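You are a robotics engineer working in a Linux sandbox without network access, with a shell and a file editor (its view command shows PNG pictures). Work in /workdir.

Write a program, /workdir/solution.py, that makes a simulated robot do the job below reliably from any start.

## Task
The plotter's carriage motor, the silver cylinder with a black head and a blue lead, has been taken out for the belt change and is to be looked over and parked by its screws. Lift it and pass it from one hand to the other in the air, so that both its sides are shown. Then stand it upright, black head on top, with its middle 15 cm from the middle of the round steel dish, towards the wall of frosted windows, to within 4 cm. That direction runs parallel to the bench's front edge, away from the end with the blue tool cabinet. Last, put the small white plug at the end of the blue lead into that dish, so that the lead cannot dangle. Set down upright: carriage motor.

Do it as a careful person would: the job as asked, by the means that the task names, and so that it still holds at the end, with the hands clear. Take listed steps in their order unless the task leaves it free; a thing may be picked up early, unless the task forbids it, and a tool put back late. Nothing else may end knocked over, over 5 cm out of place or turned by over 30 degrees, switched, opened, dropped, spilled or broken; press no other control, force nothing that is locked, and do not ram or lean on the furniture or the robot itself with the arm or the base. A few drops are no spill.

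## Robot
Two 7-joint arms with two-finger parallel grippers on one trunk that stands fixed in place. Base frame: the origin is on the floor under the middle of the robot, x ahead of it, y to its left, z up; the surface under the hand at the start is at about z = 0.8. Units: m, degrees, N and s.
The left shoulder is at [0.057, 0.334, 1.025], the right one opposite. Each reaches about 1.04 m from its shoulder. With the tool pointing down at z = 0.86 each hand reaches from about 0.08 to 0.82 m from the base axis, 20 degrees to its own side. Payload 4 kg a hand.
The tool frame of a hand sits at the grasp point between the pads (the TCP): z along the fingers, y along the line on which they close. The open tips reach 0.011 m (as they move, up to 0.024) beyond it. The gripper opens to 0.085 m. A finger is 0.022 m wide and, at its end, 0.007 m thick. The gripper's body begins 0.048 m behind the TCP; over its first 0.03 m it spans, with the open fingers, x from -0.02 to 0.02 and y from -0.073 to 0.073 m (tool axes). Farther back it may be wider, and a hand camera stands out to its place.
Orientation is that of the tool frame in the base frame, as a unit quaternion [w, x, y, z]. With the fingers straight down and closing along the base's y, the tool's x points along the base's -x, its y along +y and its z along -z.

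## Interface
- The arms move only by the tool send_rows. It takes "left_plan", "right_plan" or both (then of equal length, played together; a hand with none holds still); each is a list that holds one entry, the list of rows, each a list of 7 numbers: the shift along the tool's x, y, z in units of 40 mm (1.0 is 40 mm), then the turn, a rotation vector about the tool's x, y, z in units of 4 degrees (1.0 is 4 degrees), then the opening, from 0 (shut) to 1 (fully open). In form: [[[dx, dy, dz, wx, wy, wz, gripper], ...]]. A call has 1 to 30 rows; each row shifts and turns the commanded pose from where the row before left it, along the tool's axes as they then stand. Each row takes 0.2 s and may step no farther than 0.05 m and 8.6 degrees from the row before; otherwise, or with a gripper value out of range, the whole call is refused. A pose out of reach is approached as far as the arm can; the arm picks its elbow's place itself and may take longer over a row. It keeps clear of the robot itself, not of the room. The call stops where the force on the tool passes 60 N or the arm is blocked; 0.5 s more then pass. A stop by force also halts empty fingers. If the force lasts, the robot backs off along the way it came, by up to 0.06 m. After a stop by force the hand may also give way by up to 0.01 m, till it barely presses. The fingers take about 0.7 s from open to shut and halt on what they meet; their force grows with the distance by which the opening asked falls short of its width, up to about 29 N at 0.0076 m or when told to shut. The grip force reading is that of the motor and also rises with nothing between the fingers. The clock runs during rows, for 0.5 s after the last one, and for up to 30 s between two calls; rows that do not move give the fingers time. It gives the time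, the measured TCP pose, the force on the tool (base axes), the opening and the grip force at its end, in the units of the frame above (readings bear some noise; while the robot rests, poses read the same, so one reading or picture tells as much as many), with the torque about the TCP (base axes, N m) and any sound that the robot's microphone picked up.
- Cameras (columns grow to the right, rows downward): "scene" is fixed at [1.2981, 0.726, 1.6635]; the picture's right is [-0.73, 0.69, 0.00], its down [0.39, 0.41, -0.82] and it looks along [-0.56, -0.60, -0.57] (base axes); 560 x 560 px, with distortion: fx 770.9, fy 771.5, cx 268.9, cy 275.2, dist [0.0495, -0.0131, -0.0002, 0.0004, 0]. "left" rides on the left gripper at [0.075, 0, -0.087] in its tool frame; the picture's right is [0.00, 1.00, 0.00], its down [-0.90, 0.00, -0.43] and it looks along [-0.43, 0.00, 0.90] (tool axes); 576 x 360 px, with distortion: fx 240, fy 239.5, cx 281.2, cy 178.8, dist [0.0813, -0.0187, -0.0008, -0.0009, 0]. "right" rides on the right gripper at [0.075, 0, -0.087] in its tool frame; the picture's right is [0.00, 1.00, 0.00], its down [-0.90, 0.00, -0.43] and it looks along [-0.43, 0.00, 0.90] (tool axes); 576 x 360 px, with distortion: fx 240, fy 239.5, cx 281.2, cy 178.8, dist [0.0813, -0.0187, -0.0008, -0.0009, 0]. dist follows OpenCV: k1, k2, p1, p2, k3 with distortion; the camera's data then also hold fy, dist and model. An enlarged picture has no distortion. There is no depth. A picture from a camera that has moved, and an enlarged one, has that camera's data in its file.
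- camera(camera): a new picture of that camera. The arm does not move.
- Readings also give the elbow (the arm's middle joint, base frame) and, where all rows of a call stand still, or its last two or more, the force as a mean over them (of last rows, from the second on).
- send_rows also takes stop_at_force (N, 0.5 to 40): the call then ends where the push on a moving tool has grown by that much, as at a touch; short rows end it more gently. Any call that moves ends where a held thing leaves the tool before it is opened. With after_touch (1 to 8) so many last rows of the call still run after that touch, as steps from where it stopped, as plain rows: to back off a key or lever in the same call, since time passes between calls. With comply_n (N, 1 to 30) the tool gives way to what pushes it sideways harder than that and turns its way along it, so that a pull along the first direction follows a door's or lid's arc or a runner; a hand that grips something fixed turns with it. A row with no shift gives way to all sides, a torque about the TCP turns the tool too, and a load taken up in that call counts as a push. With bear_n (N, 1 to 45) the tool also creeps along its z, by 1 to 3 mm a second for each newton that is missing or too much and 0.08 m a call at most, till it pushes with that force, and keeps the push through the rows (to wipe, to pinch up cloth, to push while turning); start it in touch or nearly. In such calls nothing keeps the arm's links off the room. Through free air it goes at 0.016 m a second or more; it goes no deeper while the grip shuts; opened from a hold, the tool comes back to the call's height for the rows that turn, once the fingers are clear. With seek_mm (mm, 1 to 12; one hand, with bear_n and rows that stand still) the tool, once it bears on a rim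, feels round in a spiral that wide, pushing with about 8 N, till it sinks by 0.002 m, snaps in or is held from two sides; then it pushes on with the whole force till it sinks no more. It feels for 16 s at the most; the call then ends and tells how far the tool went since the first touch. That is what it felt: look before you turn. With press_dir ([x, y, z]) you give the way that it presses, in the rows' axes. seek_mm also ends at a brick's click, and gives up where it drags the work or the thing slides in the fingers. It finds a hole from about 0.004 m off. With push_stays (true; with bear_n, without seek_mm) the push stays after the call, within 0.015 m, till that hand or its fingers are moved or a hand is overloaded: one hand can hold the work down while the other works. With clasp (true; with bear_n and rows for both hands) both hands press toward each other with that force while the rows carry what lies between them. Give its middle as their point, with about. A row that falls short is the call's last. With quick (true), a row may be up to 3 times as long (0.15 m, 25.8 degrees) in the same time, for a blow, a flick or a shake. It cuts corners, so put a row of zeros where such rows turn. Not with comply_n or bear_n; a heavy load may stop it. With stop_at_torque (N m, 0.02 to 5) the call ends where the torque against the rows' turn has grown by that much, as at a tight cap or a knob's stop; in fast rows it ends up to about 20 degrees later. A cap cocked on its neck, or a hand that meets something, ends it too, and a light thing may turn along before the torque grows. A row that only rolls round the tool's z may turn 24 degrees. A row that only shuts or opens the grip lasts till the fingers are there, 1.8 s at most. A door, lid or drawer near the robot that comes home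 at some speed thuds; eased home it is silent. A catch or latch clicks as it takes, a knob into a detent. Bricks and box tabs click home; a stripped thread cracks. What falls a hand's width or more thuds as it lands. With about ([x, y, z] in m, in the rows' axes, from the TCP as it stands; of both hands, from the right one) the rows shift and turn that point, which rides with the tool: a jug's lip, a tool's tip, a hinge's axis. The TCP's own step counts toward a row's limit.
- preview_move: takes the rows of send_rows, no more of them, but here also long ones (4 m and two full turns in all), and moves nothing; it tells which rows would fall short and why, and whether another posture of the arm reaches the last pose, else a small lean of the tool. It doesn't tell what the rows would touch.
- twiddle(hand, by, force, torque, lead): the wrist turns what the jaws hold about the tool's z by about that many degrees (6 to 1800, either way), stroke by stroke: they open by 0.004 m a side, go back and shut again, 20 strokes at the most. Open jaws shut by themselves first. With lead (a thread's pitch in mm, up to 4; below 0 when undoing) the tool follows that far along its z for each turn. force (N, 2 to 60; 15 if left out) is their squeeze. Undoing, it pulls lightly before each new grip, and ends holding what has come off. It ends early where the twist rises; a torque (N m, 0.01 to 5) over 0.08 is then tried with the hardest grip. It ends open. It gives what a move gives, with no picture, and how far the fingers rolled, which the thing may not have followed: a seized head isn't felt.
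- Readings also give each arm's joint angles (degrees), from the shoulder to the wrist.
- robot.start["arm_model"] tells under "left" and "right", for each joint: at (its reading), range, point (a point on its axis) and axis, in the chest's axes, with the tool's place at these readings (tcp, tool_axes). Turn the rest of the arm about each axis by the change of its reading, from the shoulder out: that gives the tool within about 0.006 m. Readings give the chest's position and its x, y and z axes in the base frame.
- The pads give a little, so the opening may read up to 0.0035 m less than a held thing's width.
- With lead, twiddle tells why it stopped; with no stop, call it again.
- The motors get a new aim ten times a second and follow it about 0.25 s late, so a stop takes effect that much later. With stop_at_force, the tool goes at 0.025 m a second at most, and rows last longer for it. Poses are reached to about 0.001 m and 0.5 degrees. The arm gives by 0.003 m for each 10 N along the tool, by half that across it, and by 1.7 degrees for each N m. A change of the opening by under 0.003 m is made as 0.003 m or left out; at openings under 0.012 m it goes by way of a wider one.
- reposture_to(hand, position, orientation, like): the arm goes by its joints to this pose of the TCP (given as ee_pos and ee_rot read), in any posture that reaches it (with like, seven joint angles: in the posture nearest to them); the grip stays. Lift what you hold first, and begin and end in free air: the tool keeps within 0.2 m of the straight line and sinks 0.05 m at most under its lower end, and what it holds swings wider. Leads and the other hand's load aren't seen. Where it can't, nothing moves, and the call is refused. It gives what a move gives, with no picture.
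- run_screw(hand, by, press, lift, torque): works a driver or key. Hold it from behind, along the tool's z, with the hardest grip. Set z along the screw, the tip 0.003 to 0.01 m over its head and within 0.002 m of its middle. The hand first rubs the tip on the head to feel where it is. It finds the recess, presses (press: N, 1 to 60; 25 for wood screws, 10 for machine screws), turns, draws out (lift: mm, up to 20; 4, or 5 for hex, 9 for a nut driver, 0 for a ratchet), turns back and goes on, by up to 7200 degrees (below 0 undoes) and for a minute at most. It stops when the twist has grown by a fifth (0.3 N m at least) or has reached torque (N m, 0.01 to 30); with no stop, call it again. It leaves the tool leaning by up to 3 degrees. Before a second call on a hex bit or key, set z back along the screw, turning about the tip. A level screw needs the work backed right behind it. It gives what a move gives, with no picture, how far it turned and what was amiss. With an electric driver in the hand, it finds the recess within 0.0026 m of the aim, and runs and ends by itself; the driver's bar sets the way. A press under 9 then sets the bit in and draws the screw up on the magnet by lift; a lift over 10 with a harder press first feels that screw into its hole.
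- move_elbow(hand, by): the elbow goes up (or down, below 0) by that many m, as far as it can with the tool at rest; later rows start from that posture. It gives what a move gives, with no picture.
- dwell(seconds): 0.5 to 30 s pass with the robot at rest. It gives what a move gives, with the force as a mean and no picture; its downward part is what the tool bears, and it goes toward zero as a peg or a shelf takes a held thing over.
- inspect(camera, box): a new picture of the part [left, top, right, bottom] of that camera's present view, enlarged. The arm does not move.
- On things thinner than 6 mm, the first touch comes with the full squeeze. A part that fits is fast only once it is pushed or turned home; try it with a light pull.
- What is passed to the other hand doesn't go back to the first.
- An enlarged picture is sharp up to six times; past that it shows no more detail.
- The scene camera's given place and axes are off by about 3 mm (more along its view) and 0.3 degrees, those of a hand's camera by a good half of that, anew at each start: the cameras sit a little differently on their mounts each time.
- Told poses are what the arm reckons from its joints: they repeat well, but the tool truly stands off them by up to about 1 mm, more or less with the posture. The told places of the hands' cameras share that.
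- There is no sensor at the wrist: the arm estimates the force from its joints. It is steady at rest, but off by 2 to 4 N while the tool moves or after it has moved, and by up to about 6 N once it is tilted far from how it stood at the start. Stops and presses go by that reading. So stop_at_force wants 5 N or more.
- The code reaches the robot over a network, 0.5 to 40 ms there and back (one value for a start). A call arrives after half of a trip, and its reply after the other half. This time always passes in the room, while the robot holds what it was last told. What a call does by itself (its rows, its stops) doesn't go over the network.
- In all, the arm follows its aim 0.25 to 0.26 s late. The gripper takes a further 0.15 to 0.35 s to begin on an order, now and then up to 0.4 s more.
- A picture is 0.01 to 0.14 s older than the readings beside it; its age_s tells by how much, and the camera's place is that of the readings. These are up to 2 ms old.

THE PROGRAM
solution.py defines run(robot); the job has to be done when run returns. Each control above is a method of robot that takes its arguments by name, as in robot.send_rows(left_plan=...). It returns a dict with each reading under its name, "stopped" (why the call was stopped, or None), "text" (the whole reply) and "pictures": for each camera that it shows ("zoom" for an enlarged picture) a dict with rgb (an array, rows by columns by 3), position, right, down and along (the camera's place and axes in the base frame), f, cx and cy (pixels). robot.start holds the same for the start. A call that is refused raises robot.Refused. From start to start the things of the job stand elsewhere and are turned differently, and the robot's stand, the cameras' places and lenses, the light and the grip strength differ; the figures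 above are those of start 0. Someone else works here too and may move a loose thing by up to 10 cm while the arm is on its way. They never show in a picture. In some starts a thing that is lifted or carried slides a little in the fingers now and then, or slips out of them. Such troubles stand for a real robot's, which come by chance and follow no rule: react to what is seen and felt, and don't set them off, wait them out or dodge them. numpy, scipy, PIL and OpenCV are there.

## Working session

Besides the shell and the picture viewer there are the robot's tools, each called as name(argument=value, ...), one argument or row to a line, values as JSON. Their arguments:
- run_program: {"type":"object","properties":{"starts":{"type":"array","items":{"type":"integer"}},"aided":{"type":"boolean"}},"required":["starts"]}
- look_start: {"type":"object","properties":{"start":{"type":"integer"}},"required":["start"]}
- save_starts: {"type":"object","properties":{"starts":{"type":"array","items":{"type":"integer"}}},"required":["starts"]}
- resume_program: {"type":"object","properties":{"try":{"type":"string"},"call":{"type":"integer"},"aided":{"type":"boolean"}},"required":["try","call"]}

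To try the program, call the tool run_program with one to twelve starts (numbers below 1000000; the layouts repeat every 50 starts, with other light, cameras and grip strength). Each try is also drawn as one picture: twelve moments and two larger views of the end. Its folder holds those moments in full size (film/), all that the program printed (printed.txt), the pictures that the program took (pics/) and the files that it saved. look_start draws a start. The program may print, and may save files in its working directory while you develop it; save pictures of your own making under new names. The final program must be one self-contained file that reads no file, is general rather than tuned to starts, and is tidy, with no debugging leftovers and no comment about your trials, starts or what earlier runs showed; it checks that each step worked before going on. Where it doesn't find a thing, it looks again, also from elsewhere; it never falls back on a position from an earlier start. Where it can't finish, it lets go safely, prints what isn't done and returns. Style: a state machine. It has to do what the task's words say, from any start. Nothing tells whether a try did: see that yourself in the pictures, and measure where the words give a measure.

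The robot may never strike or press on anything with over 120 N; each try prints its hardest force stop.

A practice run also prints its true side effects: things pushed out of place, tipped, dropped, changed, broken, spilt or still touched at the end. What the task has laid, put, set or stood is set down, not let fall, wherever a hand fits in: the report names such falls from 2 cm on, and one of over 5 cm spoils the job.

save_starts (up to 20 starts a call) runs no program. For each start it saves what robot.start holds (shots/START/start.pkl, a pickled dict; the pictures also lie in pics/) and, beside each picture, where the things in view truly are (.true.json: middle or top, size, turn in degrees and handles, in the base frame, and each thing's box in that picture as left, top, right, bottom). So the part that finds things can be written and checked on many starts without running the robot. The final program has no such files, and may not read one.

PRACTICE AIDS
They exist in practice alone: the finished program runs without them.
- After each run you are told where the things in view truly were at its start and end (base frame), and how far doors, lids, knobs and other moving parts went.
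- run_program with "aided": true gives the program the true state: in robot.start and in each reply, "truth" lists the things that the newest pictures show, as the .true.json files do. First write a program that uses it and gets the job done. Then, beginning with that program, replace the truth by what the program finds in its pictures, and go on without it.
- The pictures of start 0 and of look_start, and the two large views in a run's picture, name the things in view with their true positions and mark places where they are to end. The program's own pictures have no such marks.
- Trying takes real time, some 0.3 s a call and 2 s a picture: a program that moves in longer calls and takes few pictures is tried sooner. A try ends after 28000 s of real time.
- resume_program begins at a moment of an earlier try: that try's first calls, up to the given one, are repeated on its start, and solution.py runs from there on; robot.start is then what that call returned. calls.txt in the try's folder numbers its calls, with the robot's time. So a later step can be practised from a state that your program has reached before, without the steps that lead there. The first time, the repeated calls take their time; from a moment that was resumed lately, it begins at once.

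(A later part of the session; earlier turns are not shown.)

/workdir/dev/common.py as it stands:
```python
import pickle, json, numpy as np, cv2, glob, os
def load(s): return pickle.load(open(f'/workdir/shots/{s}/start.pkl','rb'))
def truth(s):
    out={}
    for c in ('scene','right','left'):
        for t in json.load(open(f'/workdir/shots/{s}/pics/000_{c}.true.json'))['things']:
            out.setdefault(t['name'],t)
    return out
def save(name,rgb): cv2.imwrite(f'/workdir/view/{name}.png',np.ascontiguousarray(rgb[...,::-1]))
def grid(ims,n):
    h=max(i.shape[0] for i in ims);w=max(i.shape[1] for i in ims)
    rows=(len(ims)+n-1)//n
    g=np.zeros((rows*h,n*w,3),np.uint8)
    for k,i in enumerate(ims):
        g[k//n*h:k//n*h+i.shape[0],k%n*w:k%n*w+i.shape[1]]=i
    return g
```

View /workdir/view/g0.png

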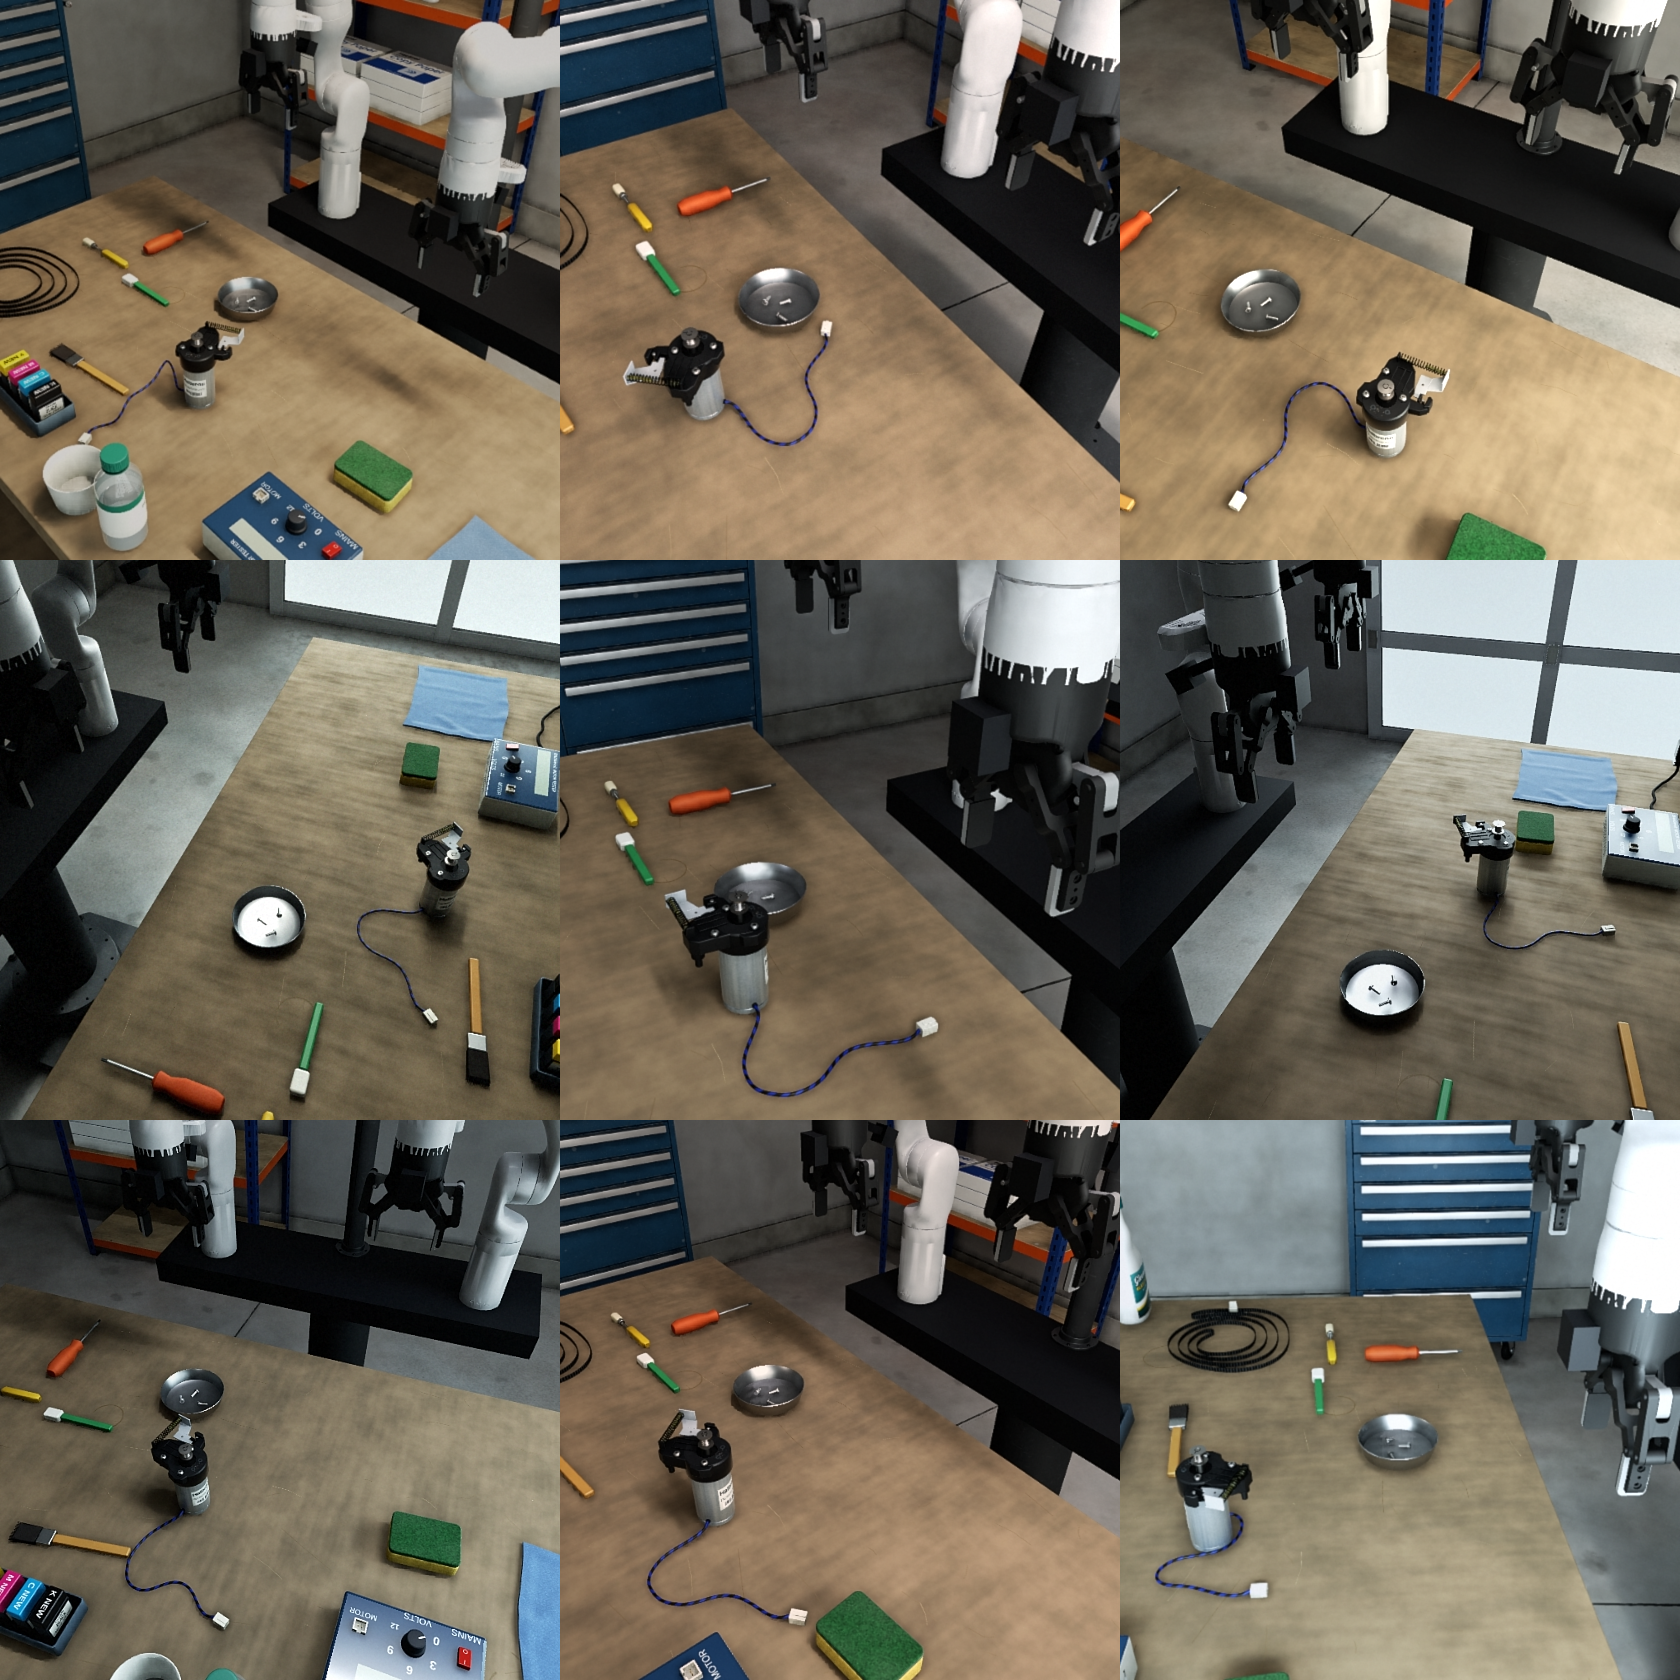

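```bash
cd /workdir; cat > dev/base.py <<'E'
import time
import numpy as np, cv2
from scipy.spatial.transform import Rotation as Rot
def quat_R(q): return Rot.from_quat([q[1],q[2],q[3],q[0]]).as_matrix()
def R_quat(R):
    q=Rot.from_matrix(R).as_quat(); return [float(q[3]),float(q[0]),float(q[1]),float(q[2])]
def tool_R(az,pitch,flip=False):
    a,p=np.radians(az),np.radians(pitch)
    z=np.array([np.cos(a)*np.cos(p),np.sin(a)*np.cos(p),-np.sin(p)])
    y=np.array([-np.sin(a),np.cos(a),0.])
    if flip: y=-y
    return np.column_stack([np.cross(y,z),y,z])
def project(pic,P):
    P=np.atleast_2d(P)-pic['position']
    x=P@pic['right'];y=P@pic['down'];z=P@pic['along']
    x=x/z;y=y/z
    if 'dist' in pic and pic['dist'] is not None:
        k1,k2,p1,p2,k3=pic['dist'];r2=x*x+y*y;s=1+r2*(k1+r2*(k2+r2*k3))
        x,y=x*s+2*p1*x*y+p2*(r2+2*x*x),y*s+p1*(r2+2*y*y)+2*p2*x*y
    return np.stack([pic['f']*x+pic['cx'],pic.get('fy',pic['f'])*y+pic['cy']],-1)
def rows_to(p0,R0,p1,R1,g,step=0.04,turn=7.0,n=None):
    rv=Rot.from_matrix(R0.T@R1).as_rotvec()
    n=n or max(1,int(np.ceil(max(np.linalg.norm(p1-p0)/step,np.degrees(np.linalg.norm(rv))/turn))))
    out=[];R=R0
    for i in range(n):
        out.append([*map(float,R.T@(p1-p0)/n/0.04),*map(float,np.degrees(rv)/n/4),float(g)])
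        R=R@Rot.from_rotvec(rv/n).as_matrix()
    return out
E
cat dev/base.py > solution.py; cat >> solution.py <<'E'
import pickle
def run(robot):
    st=robot.start
    print([k for k in st]); print(dir(robot))
    tr={t['name']:t for t in (st['truth']['things'] if isinstance(st['truth'],dict) else st['truth'])}
    m=np.array(tr['carriage motor']['centre'])
    pics=[]
    sc=st['pictures']['scene']
    u,v=project(sc,m)[0]
    r=robot.inspect(camera='scene',box=[int(u-60),int(v-60),int(u+60),int(v+60)])
    print(r['text']); print({k:(v if k!='rgb' else v.shape) for k,v in r['pictures']['zoom'].items()})
    pics.append(r['pictures']['zoom'])
    s=st
    for hand,az,pitch,d,flip in [('right',20,75,0.15,True),('right',20,30,0.12,True),('right',20,0,0.12,True),('right',70,0,0.12,True),('right',70,45,0.3,True),('left',-20,30,0.12,True),('left',-20,0,0.12,True),('left',-70,0,0.12,True)]:
        R=tool_R(az,pitch,flip)
        p=m-R[:,2]*d+np.array([0,0,0.04])
        try:
            t0=time.time()
            s=robot.reposture_to(hand=hand,position=list(map(float,p)),orientation=R_quat(R))
            print(s['text'], time.time()-t0)
        except robot.Refused as e:
            print('refused',e); continue
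        r=robot.camera(camera=hand); pic=r['pictures'][hand]; pics.append(pic)
        u,v=project(pic,m)[0]
        r=robot.inspect(camera=hand,box=[int(max(0,u-90)),int(max(0,v-90)),int(min(576,u+90)),int(min(360,v+90))]); pics.append(r['pictures']['zoom'])
    r=robot.send_rows(left_plan=[[[0,0,-0.5,0,0,0,1]]])
    print(r['text'],list(r['pictures']))
    pickle.dump(pics,open('pics.pkl','wb'))
E
```

```text
(no output)
```

run_program(
  starts=[0],
  aided=true,
)

```text
start 0: the program ran to its end; ended at 45 s after 26 calls; force stops 0; side effects: none; picture: runs/003_start0/film.png
truly, at the start (base frame, m): carriage motor middle [0.737, 0.006, 0.859], turned 117.0 degrees; service bench top [0.67, 0.02, 0.8], turned -90.0 degrees; motor lead plug middle [0.936, -0.045, 0.806], turned -63.0 degrees; steel parts dish middle [0.53, -0.13, 0.813], turned -90.0 degrees; sponge middle [0.685, 0.3, 0.816]; cover screw middle [0.52, -0.133, 0.807], turned -135.0 degrees; cover screw middle [0.54, -0.149, 0.807], turned 100.0 degrees; cover screw middle [0.539, -0.108, 0.807], turned -130.0 degrees; tension spring middle [0.696, 0.0, 0.912], turned 117.0 degrees; motor pulley middle [0.754, 0.003, 0.92], turned to 0.0 degrees (shut 0.0, open 360.0); star screwdriver middle [0.484, -0.4, 0.813], turned -90.0 degrees; volts dial middle [0.844, 0.305, 0.861], turned to 0.0 degrees (shut 0.0, open 240.0); foam swab middle [0.645, -0.292, 0.806], turned -87.0 degrees; tester power switch middle [0.839, 0.361, 0.855], turned to -12.0 degrees (shut -12.0, open 12.0); middle bench drawer middle [0.51, 0.02, 0.691], slid to 0.0 (shut 0.0, open 0.33); motor tester middle [0.865, 0.3, 0.829], turned -90.0 degrees
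truly, at the end (base frame, m): carriage motor middle [0.74, -0.053, 0.859], turned 146.0 degrees; service bench top [0.67, 0.02, 0.8], turned -90.0 degrees; motor lead plug middle [0.956, -0.042, 0.806], turned -64.0 degrees; steel parts dish middle [0.53, -0.13, 0.813], turned -90.0 degrees; sponge middle [0.685, 0.3, 0.816]; right mount screw middle [0.737, -0.042, 0.908], turned 146.0 degrees; motor pulley middle [0.756, -0.046, 0.92], turned to -0.0 degrees (shut 0.0, open 360.0); left mount screw middle [0.777, -0.054, 0.908], turned 146.0 degrees; tension spring middle [0.707, -0.077, 0.912], turned 146.0 degrees; rear mount screw middle [0.75, -0.08, 0.908], turned 146.0 degrees; volts dial middle [0.844, 0.305, 0.861], turned to 0.0 degrees (shut 0.0, open 240.0); motor tester middle [0.865, 0.3, 0.829], turned -90.0 degrees; motor lead middle [0.845, -0.071, 0.821]; tester power switch middle [0.839, 0.361, 0.855], turned to -12.0 degrees (shut -12.0, open 12.0); distilled water bottle middle [0.985, 0.13, 0.874], turned -90.0 degrees; lid middle [0.985, 0.13, 0.943], turned -90.0 degrees
truly, parts that move: motor pulley turns from 0 (shut) to 360 (open) degrees: 0 at the start, 0 to 0 on the way, -0 at the end; volts dial turns from 0 (shut) to 240 (open) degrees: 0 at the start, 0 to 0 on the way, 0 at the end; tester power switch turns from -12 (shut) to 12 (open) degrees: -12 at the start, -12 to -12 on the way, -12 at the end; middle bench drawer slides from 0 (shut) to 330 (open) mm: 0 at the start, 0 to 0 on the way, 0 at the end
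.15]
right_width: 0.0852
right_gripper_force: 0.0
right_joint angles: [7.1, 33.4, 27.3, 67.7, 120.0, -83.4, -85.6]
right_elbow: [0.2931, -0.3069, 1.3749]
chest position: [0.0001, 0.0001, 1.0248]
chest axes: [[1.0, 0.0, 0.0], [0.0, 1.0, 0.0], [0.0, 0.0, 1.0]] 2.942408800125122
t: 38.5
left_ee_pos: [0.6239, 0.0468, 0.8995]
left_ee_rot: [0.123, 0.696, -0.123, 0.696]
left_ft_force: [0.1, 0.5, 1.1]
left_ft_torque: [0.0, 0.09, -0.05]
left_width: 0.0852
left_gripper_force: 0.0
left_joint angles: [57.6, 69.5, 32.3, 126.6, -21.5, -89.4, -32.3]
left_elbow: [0.277, -0.0001, 1.1691]
right_ee_pos: [0.6641, -0.1931, 1.111]
right_ee_rot: [-0.22, 0.756, 0.532, 0.312]
right_ft_force: [0.6, -0.7, -0.5]
right_ft_torque: [0.06, 0.07, -0.14]
right_width: 0.0852
right_gripper_force: 0.0
right_joint angles: [7.1, 33.4, 27.3, 67.7, 120.0, -83.4, -85.6]
right_elbow: [0.2931, -0.3069, 1.3749]
chest position: [0.0001, 0.0001, 1.0248]
chest axes: [[1.0, 0.0, 0.0], [0.0, 1.0, 0.0], [0.0, 0.0, 1.0]] 1.9035322666168213
t: 44.1
left_ee_pos: [0.6955, 0.1189, 0.8992]
left_ee_rot: [0.405, 0.58, -0.405, 0.579]
left_ft_force: [-0.6, -2.0, -0.3]
left_ft_torque: [-0.26, 0.15, 0.16]
left_width: 0.0852
left_gripper_force: 0.1
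left_joint angles: [-4.4, 68.5, 7.2, 84.4, 75.4, -89.8, -28.1]
left_elbow: [0.45, 0.3659, 1.178]
right_ee_pos: [0.6641, -0.1931, 1.111]
right_ee_rot: [-0.22, 0.756, 0.532, 0.312]
right_ft_force: [0.5, -0.4, -0.5]
right_ft_torque: [0.03, 0.07, -0.16]
right_width: 0.0852
right_gripper_force: 0.0
right_joint angles: [7.1, 33.4, 27.3, 67.7, 120.0, -83.4, -85.6]
right_elbow: [0.2931, -0.3069, 1.3749]
chest position: [0.0001, 0.0001, 1.0248]
chest axes: [[1.0, 0.0, 0.0], [0.0, 1.0, 0.0], [0.0, 0.0, 1.0]] 2.6829771995544434
t: 44.9
left_ee_pos: [0.6895, 0.1371, 0.8995]
left_ee_rot: [0.405, 0.58, -0.405, 0.579]
left_ft_force: [-0.6, -2.3, -0.7]
left_ft_torque: [-0.19, 0.18, 0.1]
left_width: 0.0852
left_gripper_force: 0.0
left_joint angles: [-6.1, 68.3, 7.8, 85.2, 76.9, -91.3, -27.7]
left_elbow: [0.448, 0.3769, 1.18]
right_ee_pos: [0.6641, -0.1934, 1.111]
right_ee_rot: [-0.219, 0.756, 0.531, 0.312]
right_ft_force: [0.5, -0.6, -0.4]
right_ft_torque: [0.02, 0.07, -0.17]
right_width: 0.0852
right_gripper_force: 0.1
right_joint angles: [7.1, 33.4, 27.3, 67.7, 120.0, -83.4, -85.6]
right_elbow: [0.2931, -0.3069, 1.3749]
left joints allow a turn about the tool's z of: [210.0, -140.0]
chest position: [0.0001, 0.0001, 1.0248]
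chest axes: [[1.0, 0.0, 0.0], [0.0, 1.0, 0.0], [0.0, 0.0, 1.0]] []
```

```bash
cd /workdir; ls runs/003_start0 runs/003_start0/*/ | head -80; head -c 2500 runs/003_start0/printed.txt; cat runs/003_start0/calls.txt | cut -c1-200; cd dev; python3 -c "
from common import *
p=pickle.load(open('../runs/003_start0/pics.pkl','rb'))
print([x['rgb'].shape for x in p])
save('a',grid([cv2.resize(x['rgb'],(500,500)) for x in p[0::2]],3))
save('b',grid([x['rgb'] for x in p[1::2]],3))
"
```

```text
runs/003_start0:
calls.txt
film
film.png
pics
pics.pkl
printed.txt
solution.py

runs/003_start0/film/:
00_0s.png
01_8s.png
02_8s.png
03_15s.png
04_15s.png
05_24s.png
06_24s.png
07_35s.png
08_35s.png
09_44s.png
10_44s.png
11_45s.png

runs/003_start0/pics/:
000_left.json
000_left.png
000_right.json
000_right.png
000_scene.json
000_scene.png
001_zoom.json
001_zoom.png
004_right.json
004_right.png
005_zoom.json
005_zoom.png
008_right.json
008_right.png
009_zoom.json
009_zoom.png
011_right.json
011_right.png
012_zoom.json
012_zoom.png
015_right.json
015_right.png
016_zoom.json
016_zoom.png
018_right.json
018_right.png
019_zoom.json
019_zoom.png
022_left.json
022_left.png
023_zoom.json
023_zoom.png
025_left.json
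025_left.png
026_zoom.json
026_zoom.png
029_left.json
029_left.png
030_zoom.json
030_zoom.png
['stopped', 'text', 't', 'left_ee_pos', 'left_ee_rot', 'left_ft_force', 'left_ft_torque', 'left_width', 'left_gripper_force', 'left_joint angles', 'left_elbow', 'right_ee_pos', 'right_ee_rot', 'right_ft_force', 'right_ft_torque', 'right_width', 'right_gripper_force', 'right_joint angles', 'right_elbow', 'chest position', 'chest axes', 'truth', 'pictures', 'arm_model']
['Refused', '__class__', '__delattr__', '__dict__', '__dir__', '__doc__', '__eq__', '__firstlineno__', '__format__', '__ge__', '__getattr__', '__getattribute__', '__getstate__', '__gt__', '__hash__', '__init__', '__init_subclass__', '__le__', '__lt__', '__module__', '__ne__', '__new__', '__reduce__', '__reduce_ex__', '__repr__', '__setattr__', '__sizeof__', '__static_attributes__', '__str__', '__subclasshook__', '__weakref__', '_answer', '_n', 'start']
4.67 times; it has an f, cx and cy of its own
{'position': array([1.2981, 0.726 , 1.6635]), 'right': array([-0.7272,  0.6865,  0.    ]), 'down': array([ 0.3905,  0.4137, -0.8224]), 'along': array([-0.5646, -0.598 , -0.5689]), 'f': 3601.3, 'cx': 540.9, 'cy': -147.8, 'age_s': 0.063, 'rgb': (560, 560, 3)}
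t: 8.4
left_ee_pos: [0.4818, 0.2518, 1.0404]
left_ee_rot: [0.0, 0.0, 1.0, 0.0]
left_ft_force: [-0.2, -0.1, -0.4]
left_ft_torque: [-0.02, 0.05, -0.15]
left_width: 0.0852
left_gripper_force: 0.1
left_joint angles: [-33.7, 37.8, -79.6, 85.5, 37.1, 87.2, 134.7]
left_elbow: [0.265, 0.4788, 1.3612]
right_ee_pos: [0.7007, -0.0073, 1.0445]
right_ee_rot: [-0.023, 0.976, 0.173, 0.128]
right_ft_force: [-1.2, 1.2, -0.5]
right_ft_torque: [-0.23, -0.14, -0.21]
right_width: 0.0852
right_gripper_force: 0.1
right_joint angles: [32.7, 51.4, 22.1, 29.2, -16.9, 86.0, -1.9]
right_elbow: [0.341, -0.1559, 1.285]
chest position: [0.0001, 0.0001, 1.0248]
chest axes: [[1.0, 0.0, 0.0], [0.0, 1.0, 0.0], [0.0, 0.0, 1.0]] 5.024336099624634
t: 14.8
left_ee_pos: [0.4818, 0.2518, 1.0404]
left_ee_rot: [0.0, 0.0, 1.0, 0.0]
left_ft_force: [-0.4, 0.2, -0.3]
left_ft_torque: [-0.13, -0.08, 0.02]
left_width: 0.0852
left_gripper_force: 0.1
left_joint angles: [-33.7, 37.8, -79.6, 85.5, 37.1, 87.2, 134.7]
left_elbow: [0.2639, 0.4793, 1.361]
right_ee_pos: [0.6393, -0.0298, 0.9596]
right_ee_rot: [-0.087, 0.853, 0.149, 0.492]
right_ft_force: [-2.0, 1.4, -0.9]
right_ft_torque: [-0.12, -0.19, -0.54]
right_width: 0.0852
right_gripper_force: 0.1
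right_joint angles: [43.9, 32.4, 16.0, 116.7, -9.9, -27.2, -3.8]
right_elbow: [0.2269, -0.1771, 1.3789]
chest position: [0.0001, 0.0001, 1.0248]
chest a1 0.1 s inspect
2 8.4 s reposture_to
3 8.4 s camera
4 8.4 s inspect
5 14.8 s reposture_to
6 14.9 s camera
7 14.9 s inspect
8 18.7 s reposture_to
9 18.8 s camera
10 18.8 s inspect
11 24.3 s reposture_to
12 24.4 s camera
13 24.4 s inspect
14 28.0 s reposture_to
15 28.1 s camera
16 28.1 s inspect
17 34.8 s reposture_to
18 34.8 s camera
19 34.8 s inspect
20 38.5 s reposture_to
21 38.5 s camera
22 38.5 s inspect
23 44.1 s reposture_to
24 44.2 s camera
25 44.2 s inspect
26 44.9 s send_rows
[(560, 560, 3), (360, 576, 3), (358, 576, 3), (360, 576, 3), (358, 576, 3), (360, 576, 3), (358, 576, 3), (360, 576, 3), (358, 576, 3), (360, 576, 3), (358, 576, 3), (360, 576, 3), (358, 576, 3), (360, 576, 3), (358, 576, 3), (360, 576, 3), (358, 576, 3)]
```

View /workdir/view/a.png

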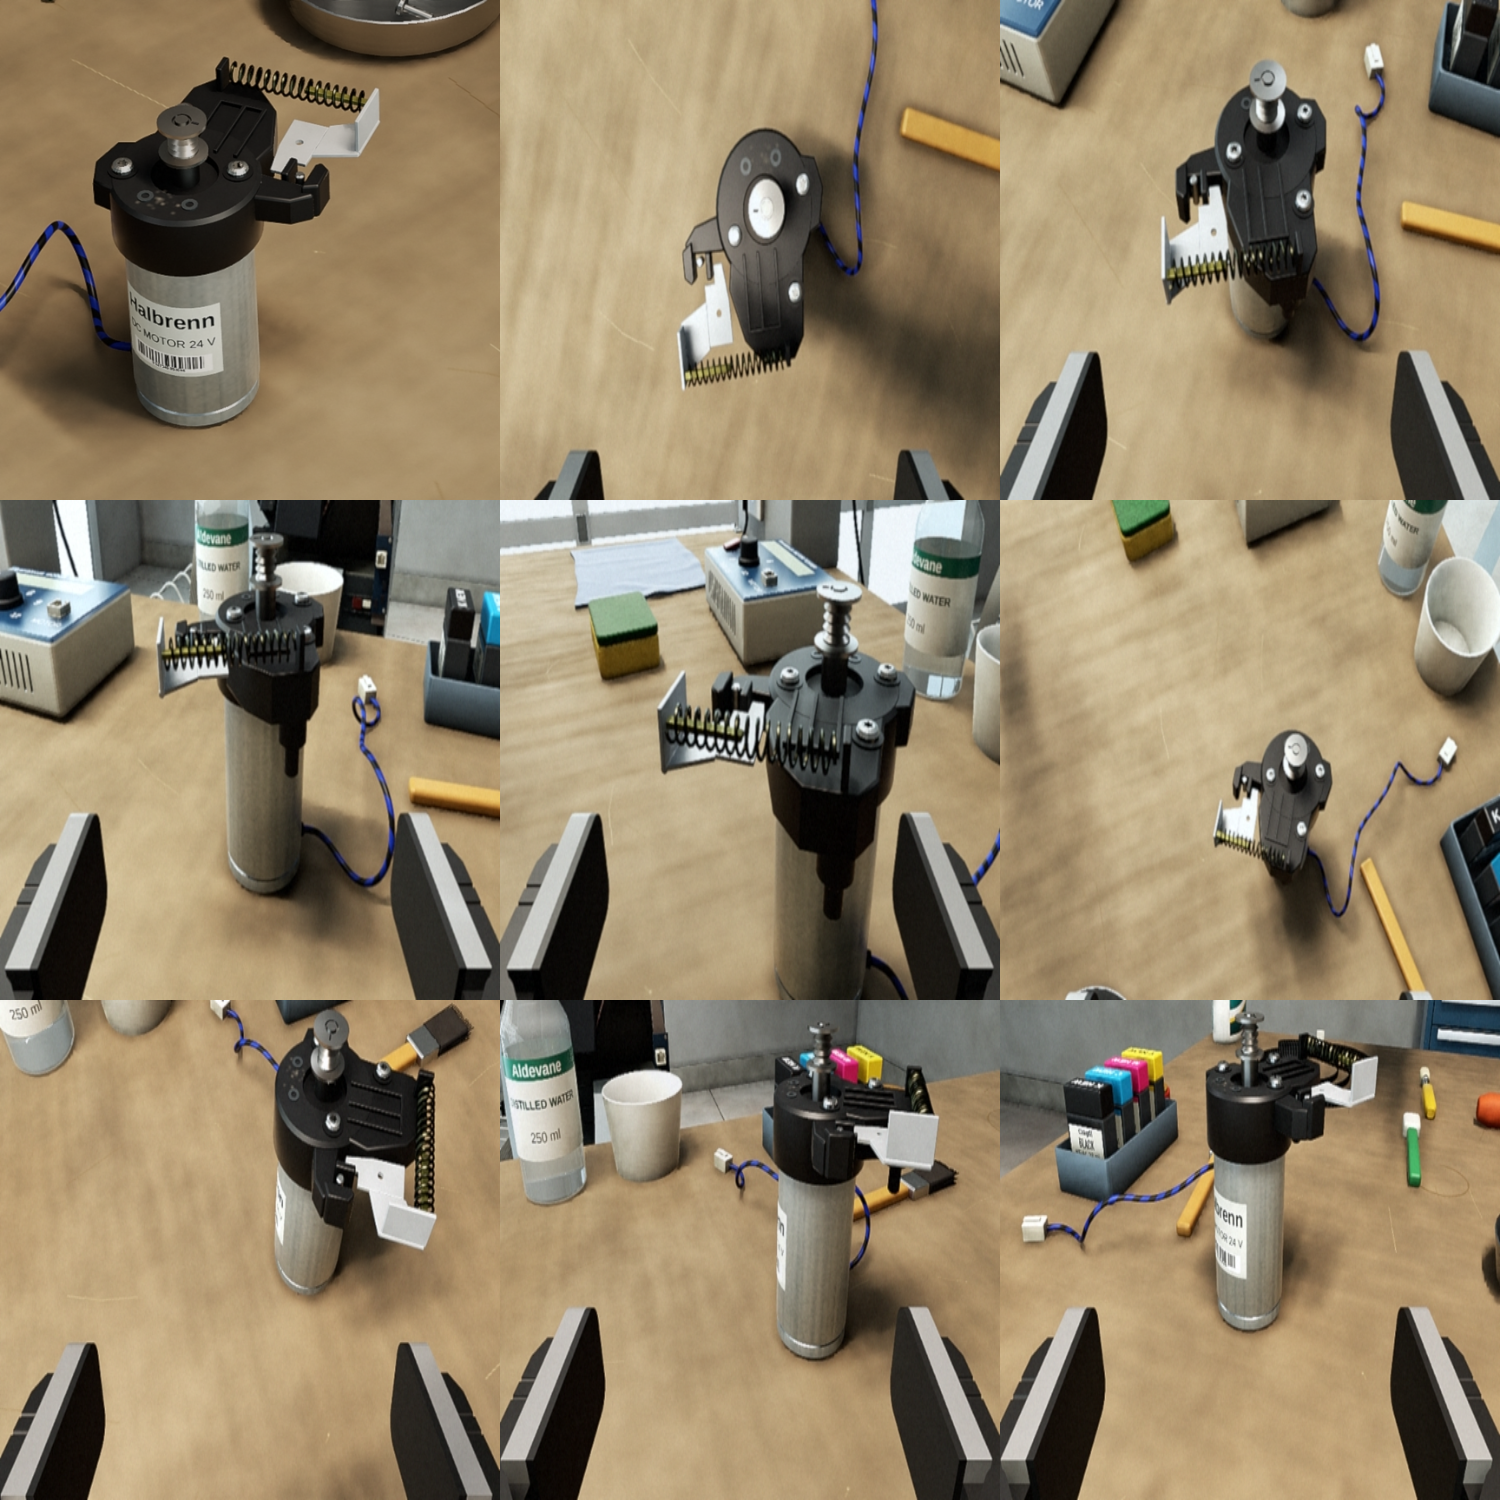

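View /workdir/runs/003_start0/film.png

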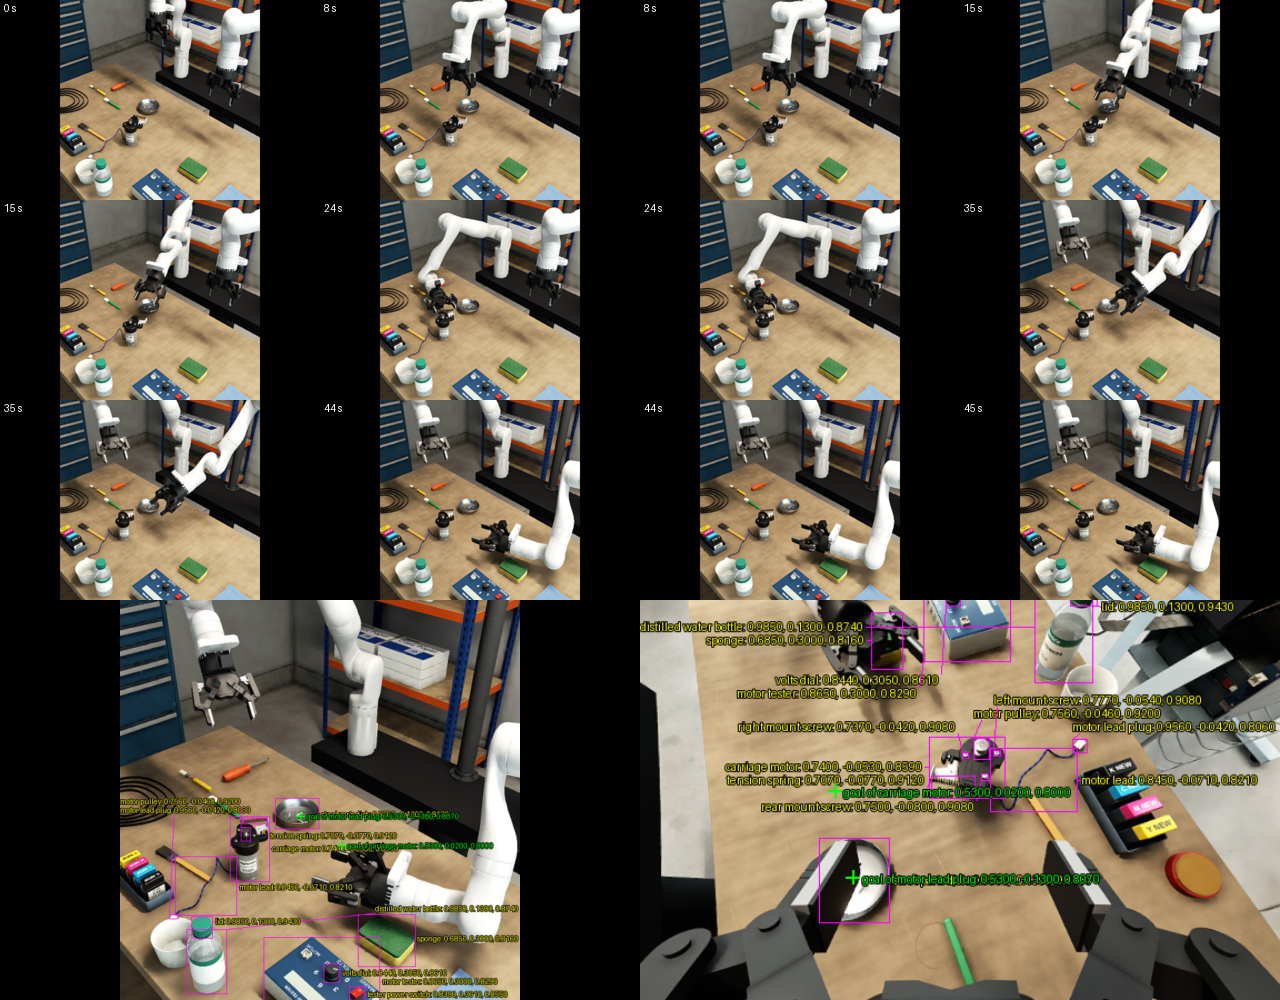

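```bash
cd /workdir/dev; cat > meas.py <<'E'
from common import *
from base import *
p=pickle.load(open('../runs/003_start0/pics.pkl','rb'))
def draw(pic,ax,yaw,sc=2):
    im=cv2.resize(pic['rgb'],None,fx=sc,fy=sc,interpolation=cv2.INTER_CUBIC)
    im=(255*(im/255.)**0.6).astype(np.uint8)
    t=np.linspace(0,2*np.pi,60)
    for r,z in [(0.021,0),(0.021,0.08),(0.025,0.08),(0.025,0.105),(0.009,0.13)]:
        P=np.c_[ax[0]+r*np.cos(t),ax[1]+r*np.sin(t),0*t+0.8+z]
        uv=(project(pic,P)+0.5)*sc-0.5
        for q in uv: cv2.circle(im,tuple(np.round(q).astype(int)),1,(255,0,0),-1)
    return im
ims=[draw(p[0],(0.754,0.003),117,1.3),draw(p[6],(0.754,0.003),117)[:,250:950],draw(p[14],(0.756,-0.046),146)[:,400:1100],draw(p[16],(0.756,-0.046),146)[:,250:950]]
save('a',grid(ims,2))
E
python3 meas.py
```

```text
(no output)
```

View /workdir/view/a.png

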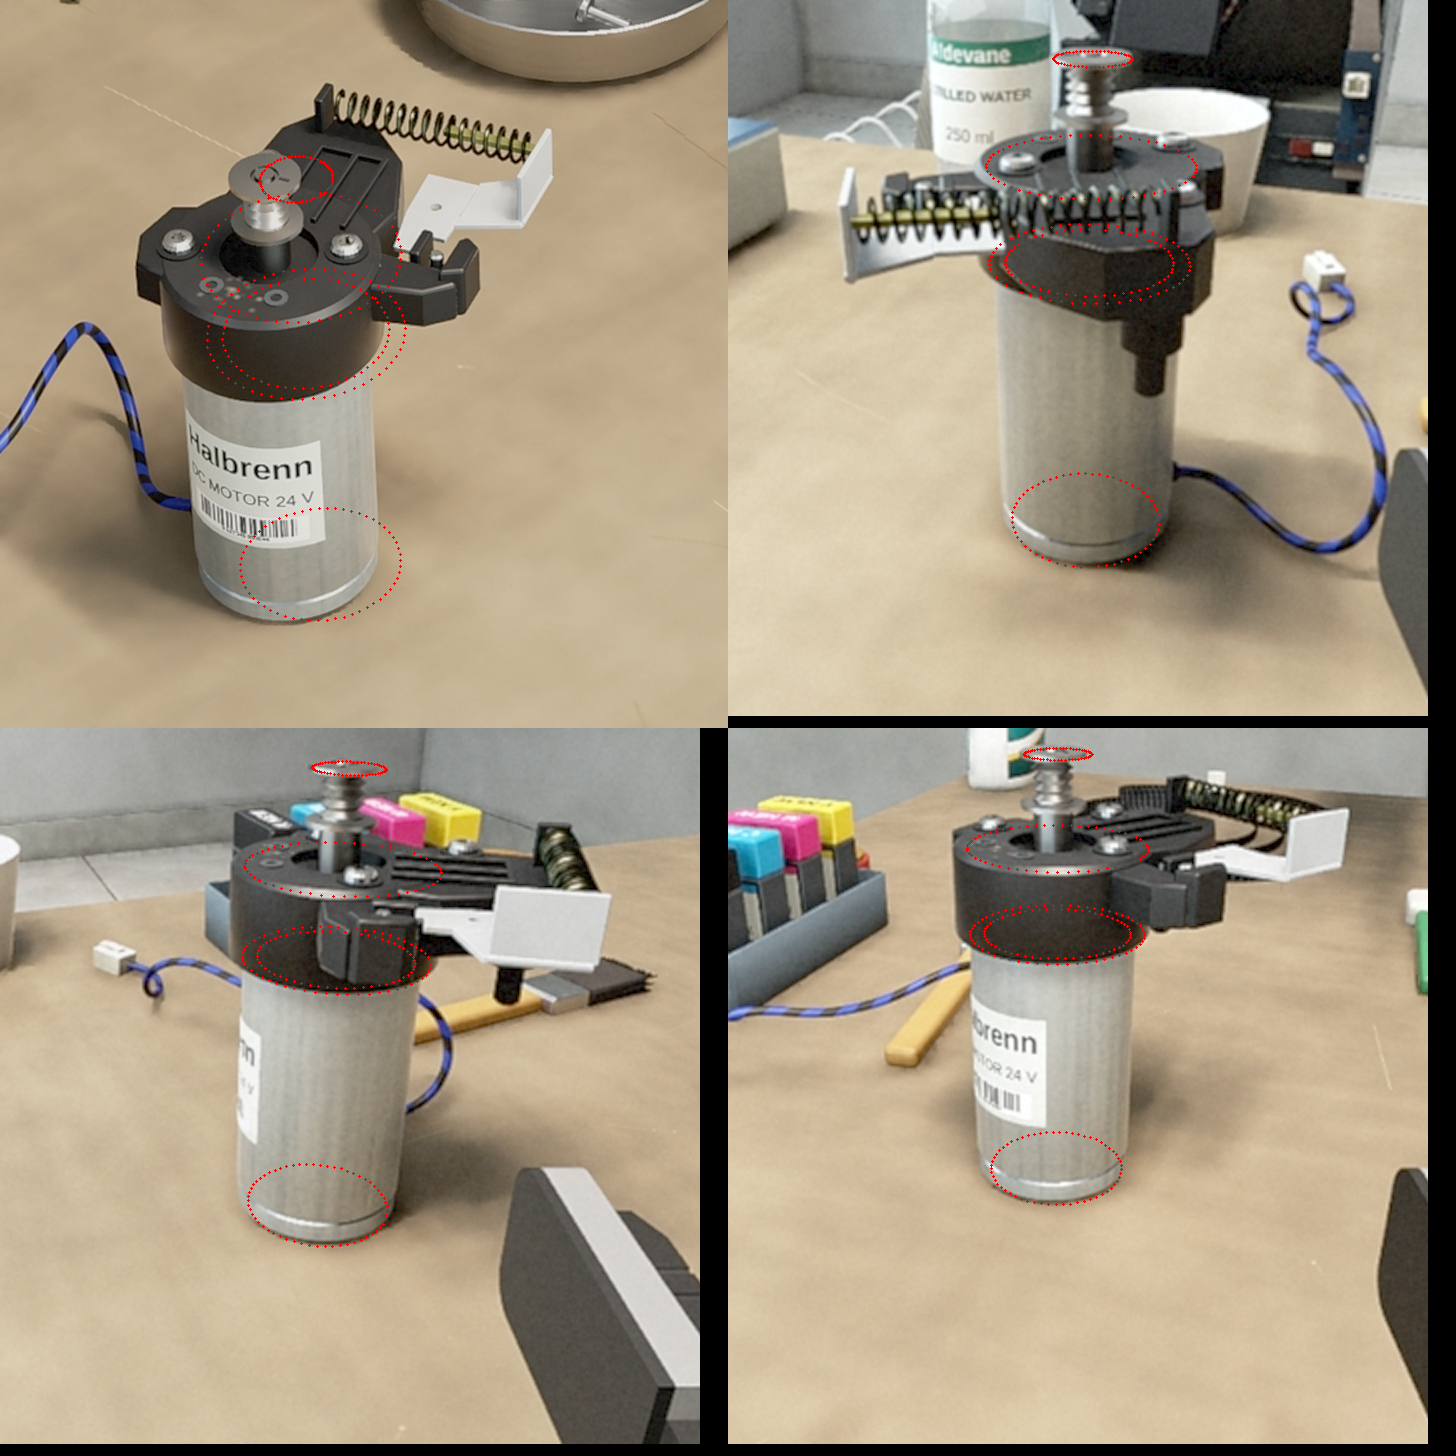

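```bash
cd /workdir/dev; cat > meas2.py <<'E'
from common import *
from base import *
p=pickle.load(open('../runs/003_start0/pics.pkl','rb'))
def W(i):
    ax,yaw=((0.754,0.003),117) if i<7 else ((0.756,-0.046),146)
    return Rot.from_euler('z',yaw,degrees=True).as_matrix(),np.array([*ax,0.8])
def rect(i,o,e1,e2,a0=-0.05,a1=0.07,b0=-0.05,b1=0.07,s=6000):
    pic=p[i];R,t=W(i)
    a,b=np.meshgrid(np.arange(a0,a1,1/s),np.arange(b1,b0,-1/s))
    L=np.array(o)+a[...,None]*np.array(e1)+b[...,None]*np.array(e2)
    uv=project(pic,L.reshape(-1,3)@R.T+t).reshape(*a.shape,2).astype(np.float32)
    im=cv2.remap(pic['rgb'],uv[...,0],uv[...,1],cv2.INTER_CUBIC)
    im=(255*(im/255.)**0.55).astype(np.uint8)
    for g in np.arange(-0.1,0.15,0.01):
        x=int((g-a0)*s);y=int((b1-g)*s)
        for h in np.arange(-0.1,0.15,0.01):
            cv2.circle(im,(x,int((b1-h)*s)),2,(255,0,0),-1)
        cv2.putText(im,str(round(g*1000)),(x,12),0,0.4,(255,255,0));cv2.putText(im,str(round(g*1000)),(0,y),0,0.4,(255,255,0))
    return im
for i in (2,4,6,8,10,12,14,16):
    R,t=W(i);print(i,R.T@(p[i]['position']-t))
save('a',grid([rect(2,(0,0,0.105),(1,0,0),(0,1,0)),rect(12,(0,0,0.105),(1,0,0),(0,1,0)),rect(6,(0,0.04,0),(1,0,0),(0,0,1),b0=0.02,b1=0.14),rect(16,(0,0,0),(0,1,0),(0,0,1),b0=0.02,b1=0.14)],2))
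E
python3 meas2.py
```

```text
2 [0.00887359 0.00243711 0.3488    ]
4 [0.02742667 0.15471105 0.269     ]
6 [0.03641575 0.21949065 0.1754    ]
8 [-0.00512753  0.16854812  0.1745    ]
10 [-0.0080532   0.18129058  0.427     ]
12 [0.1819369  0.00137246 0.2678    ]
14 [0.24569735 0.01736014 0.1745    ]
16 [ 0.21220962 -0.15491926  0.1741    ]
```

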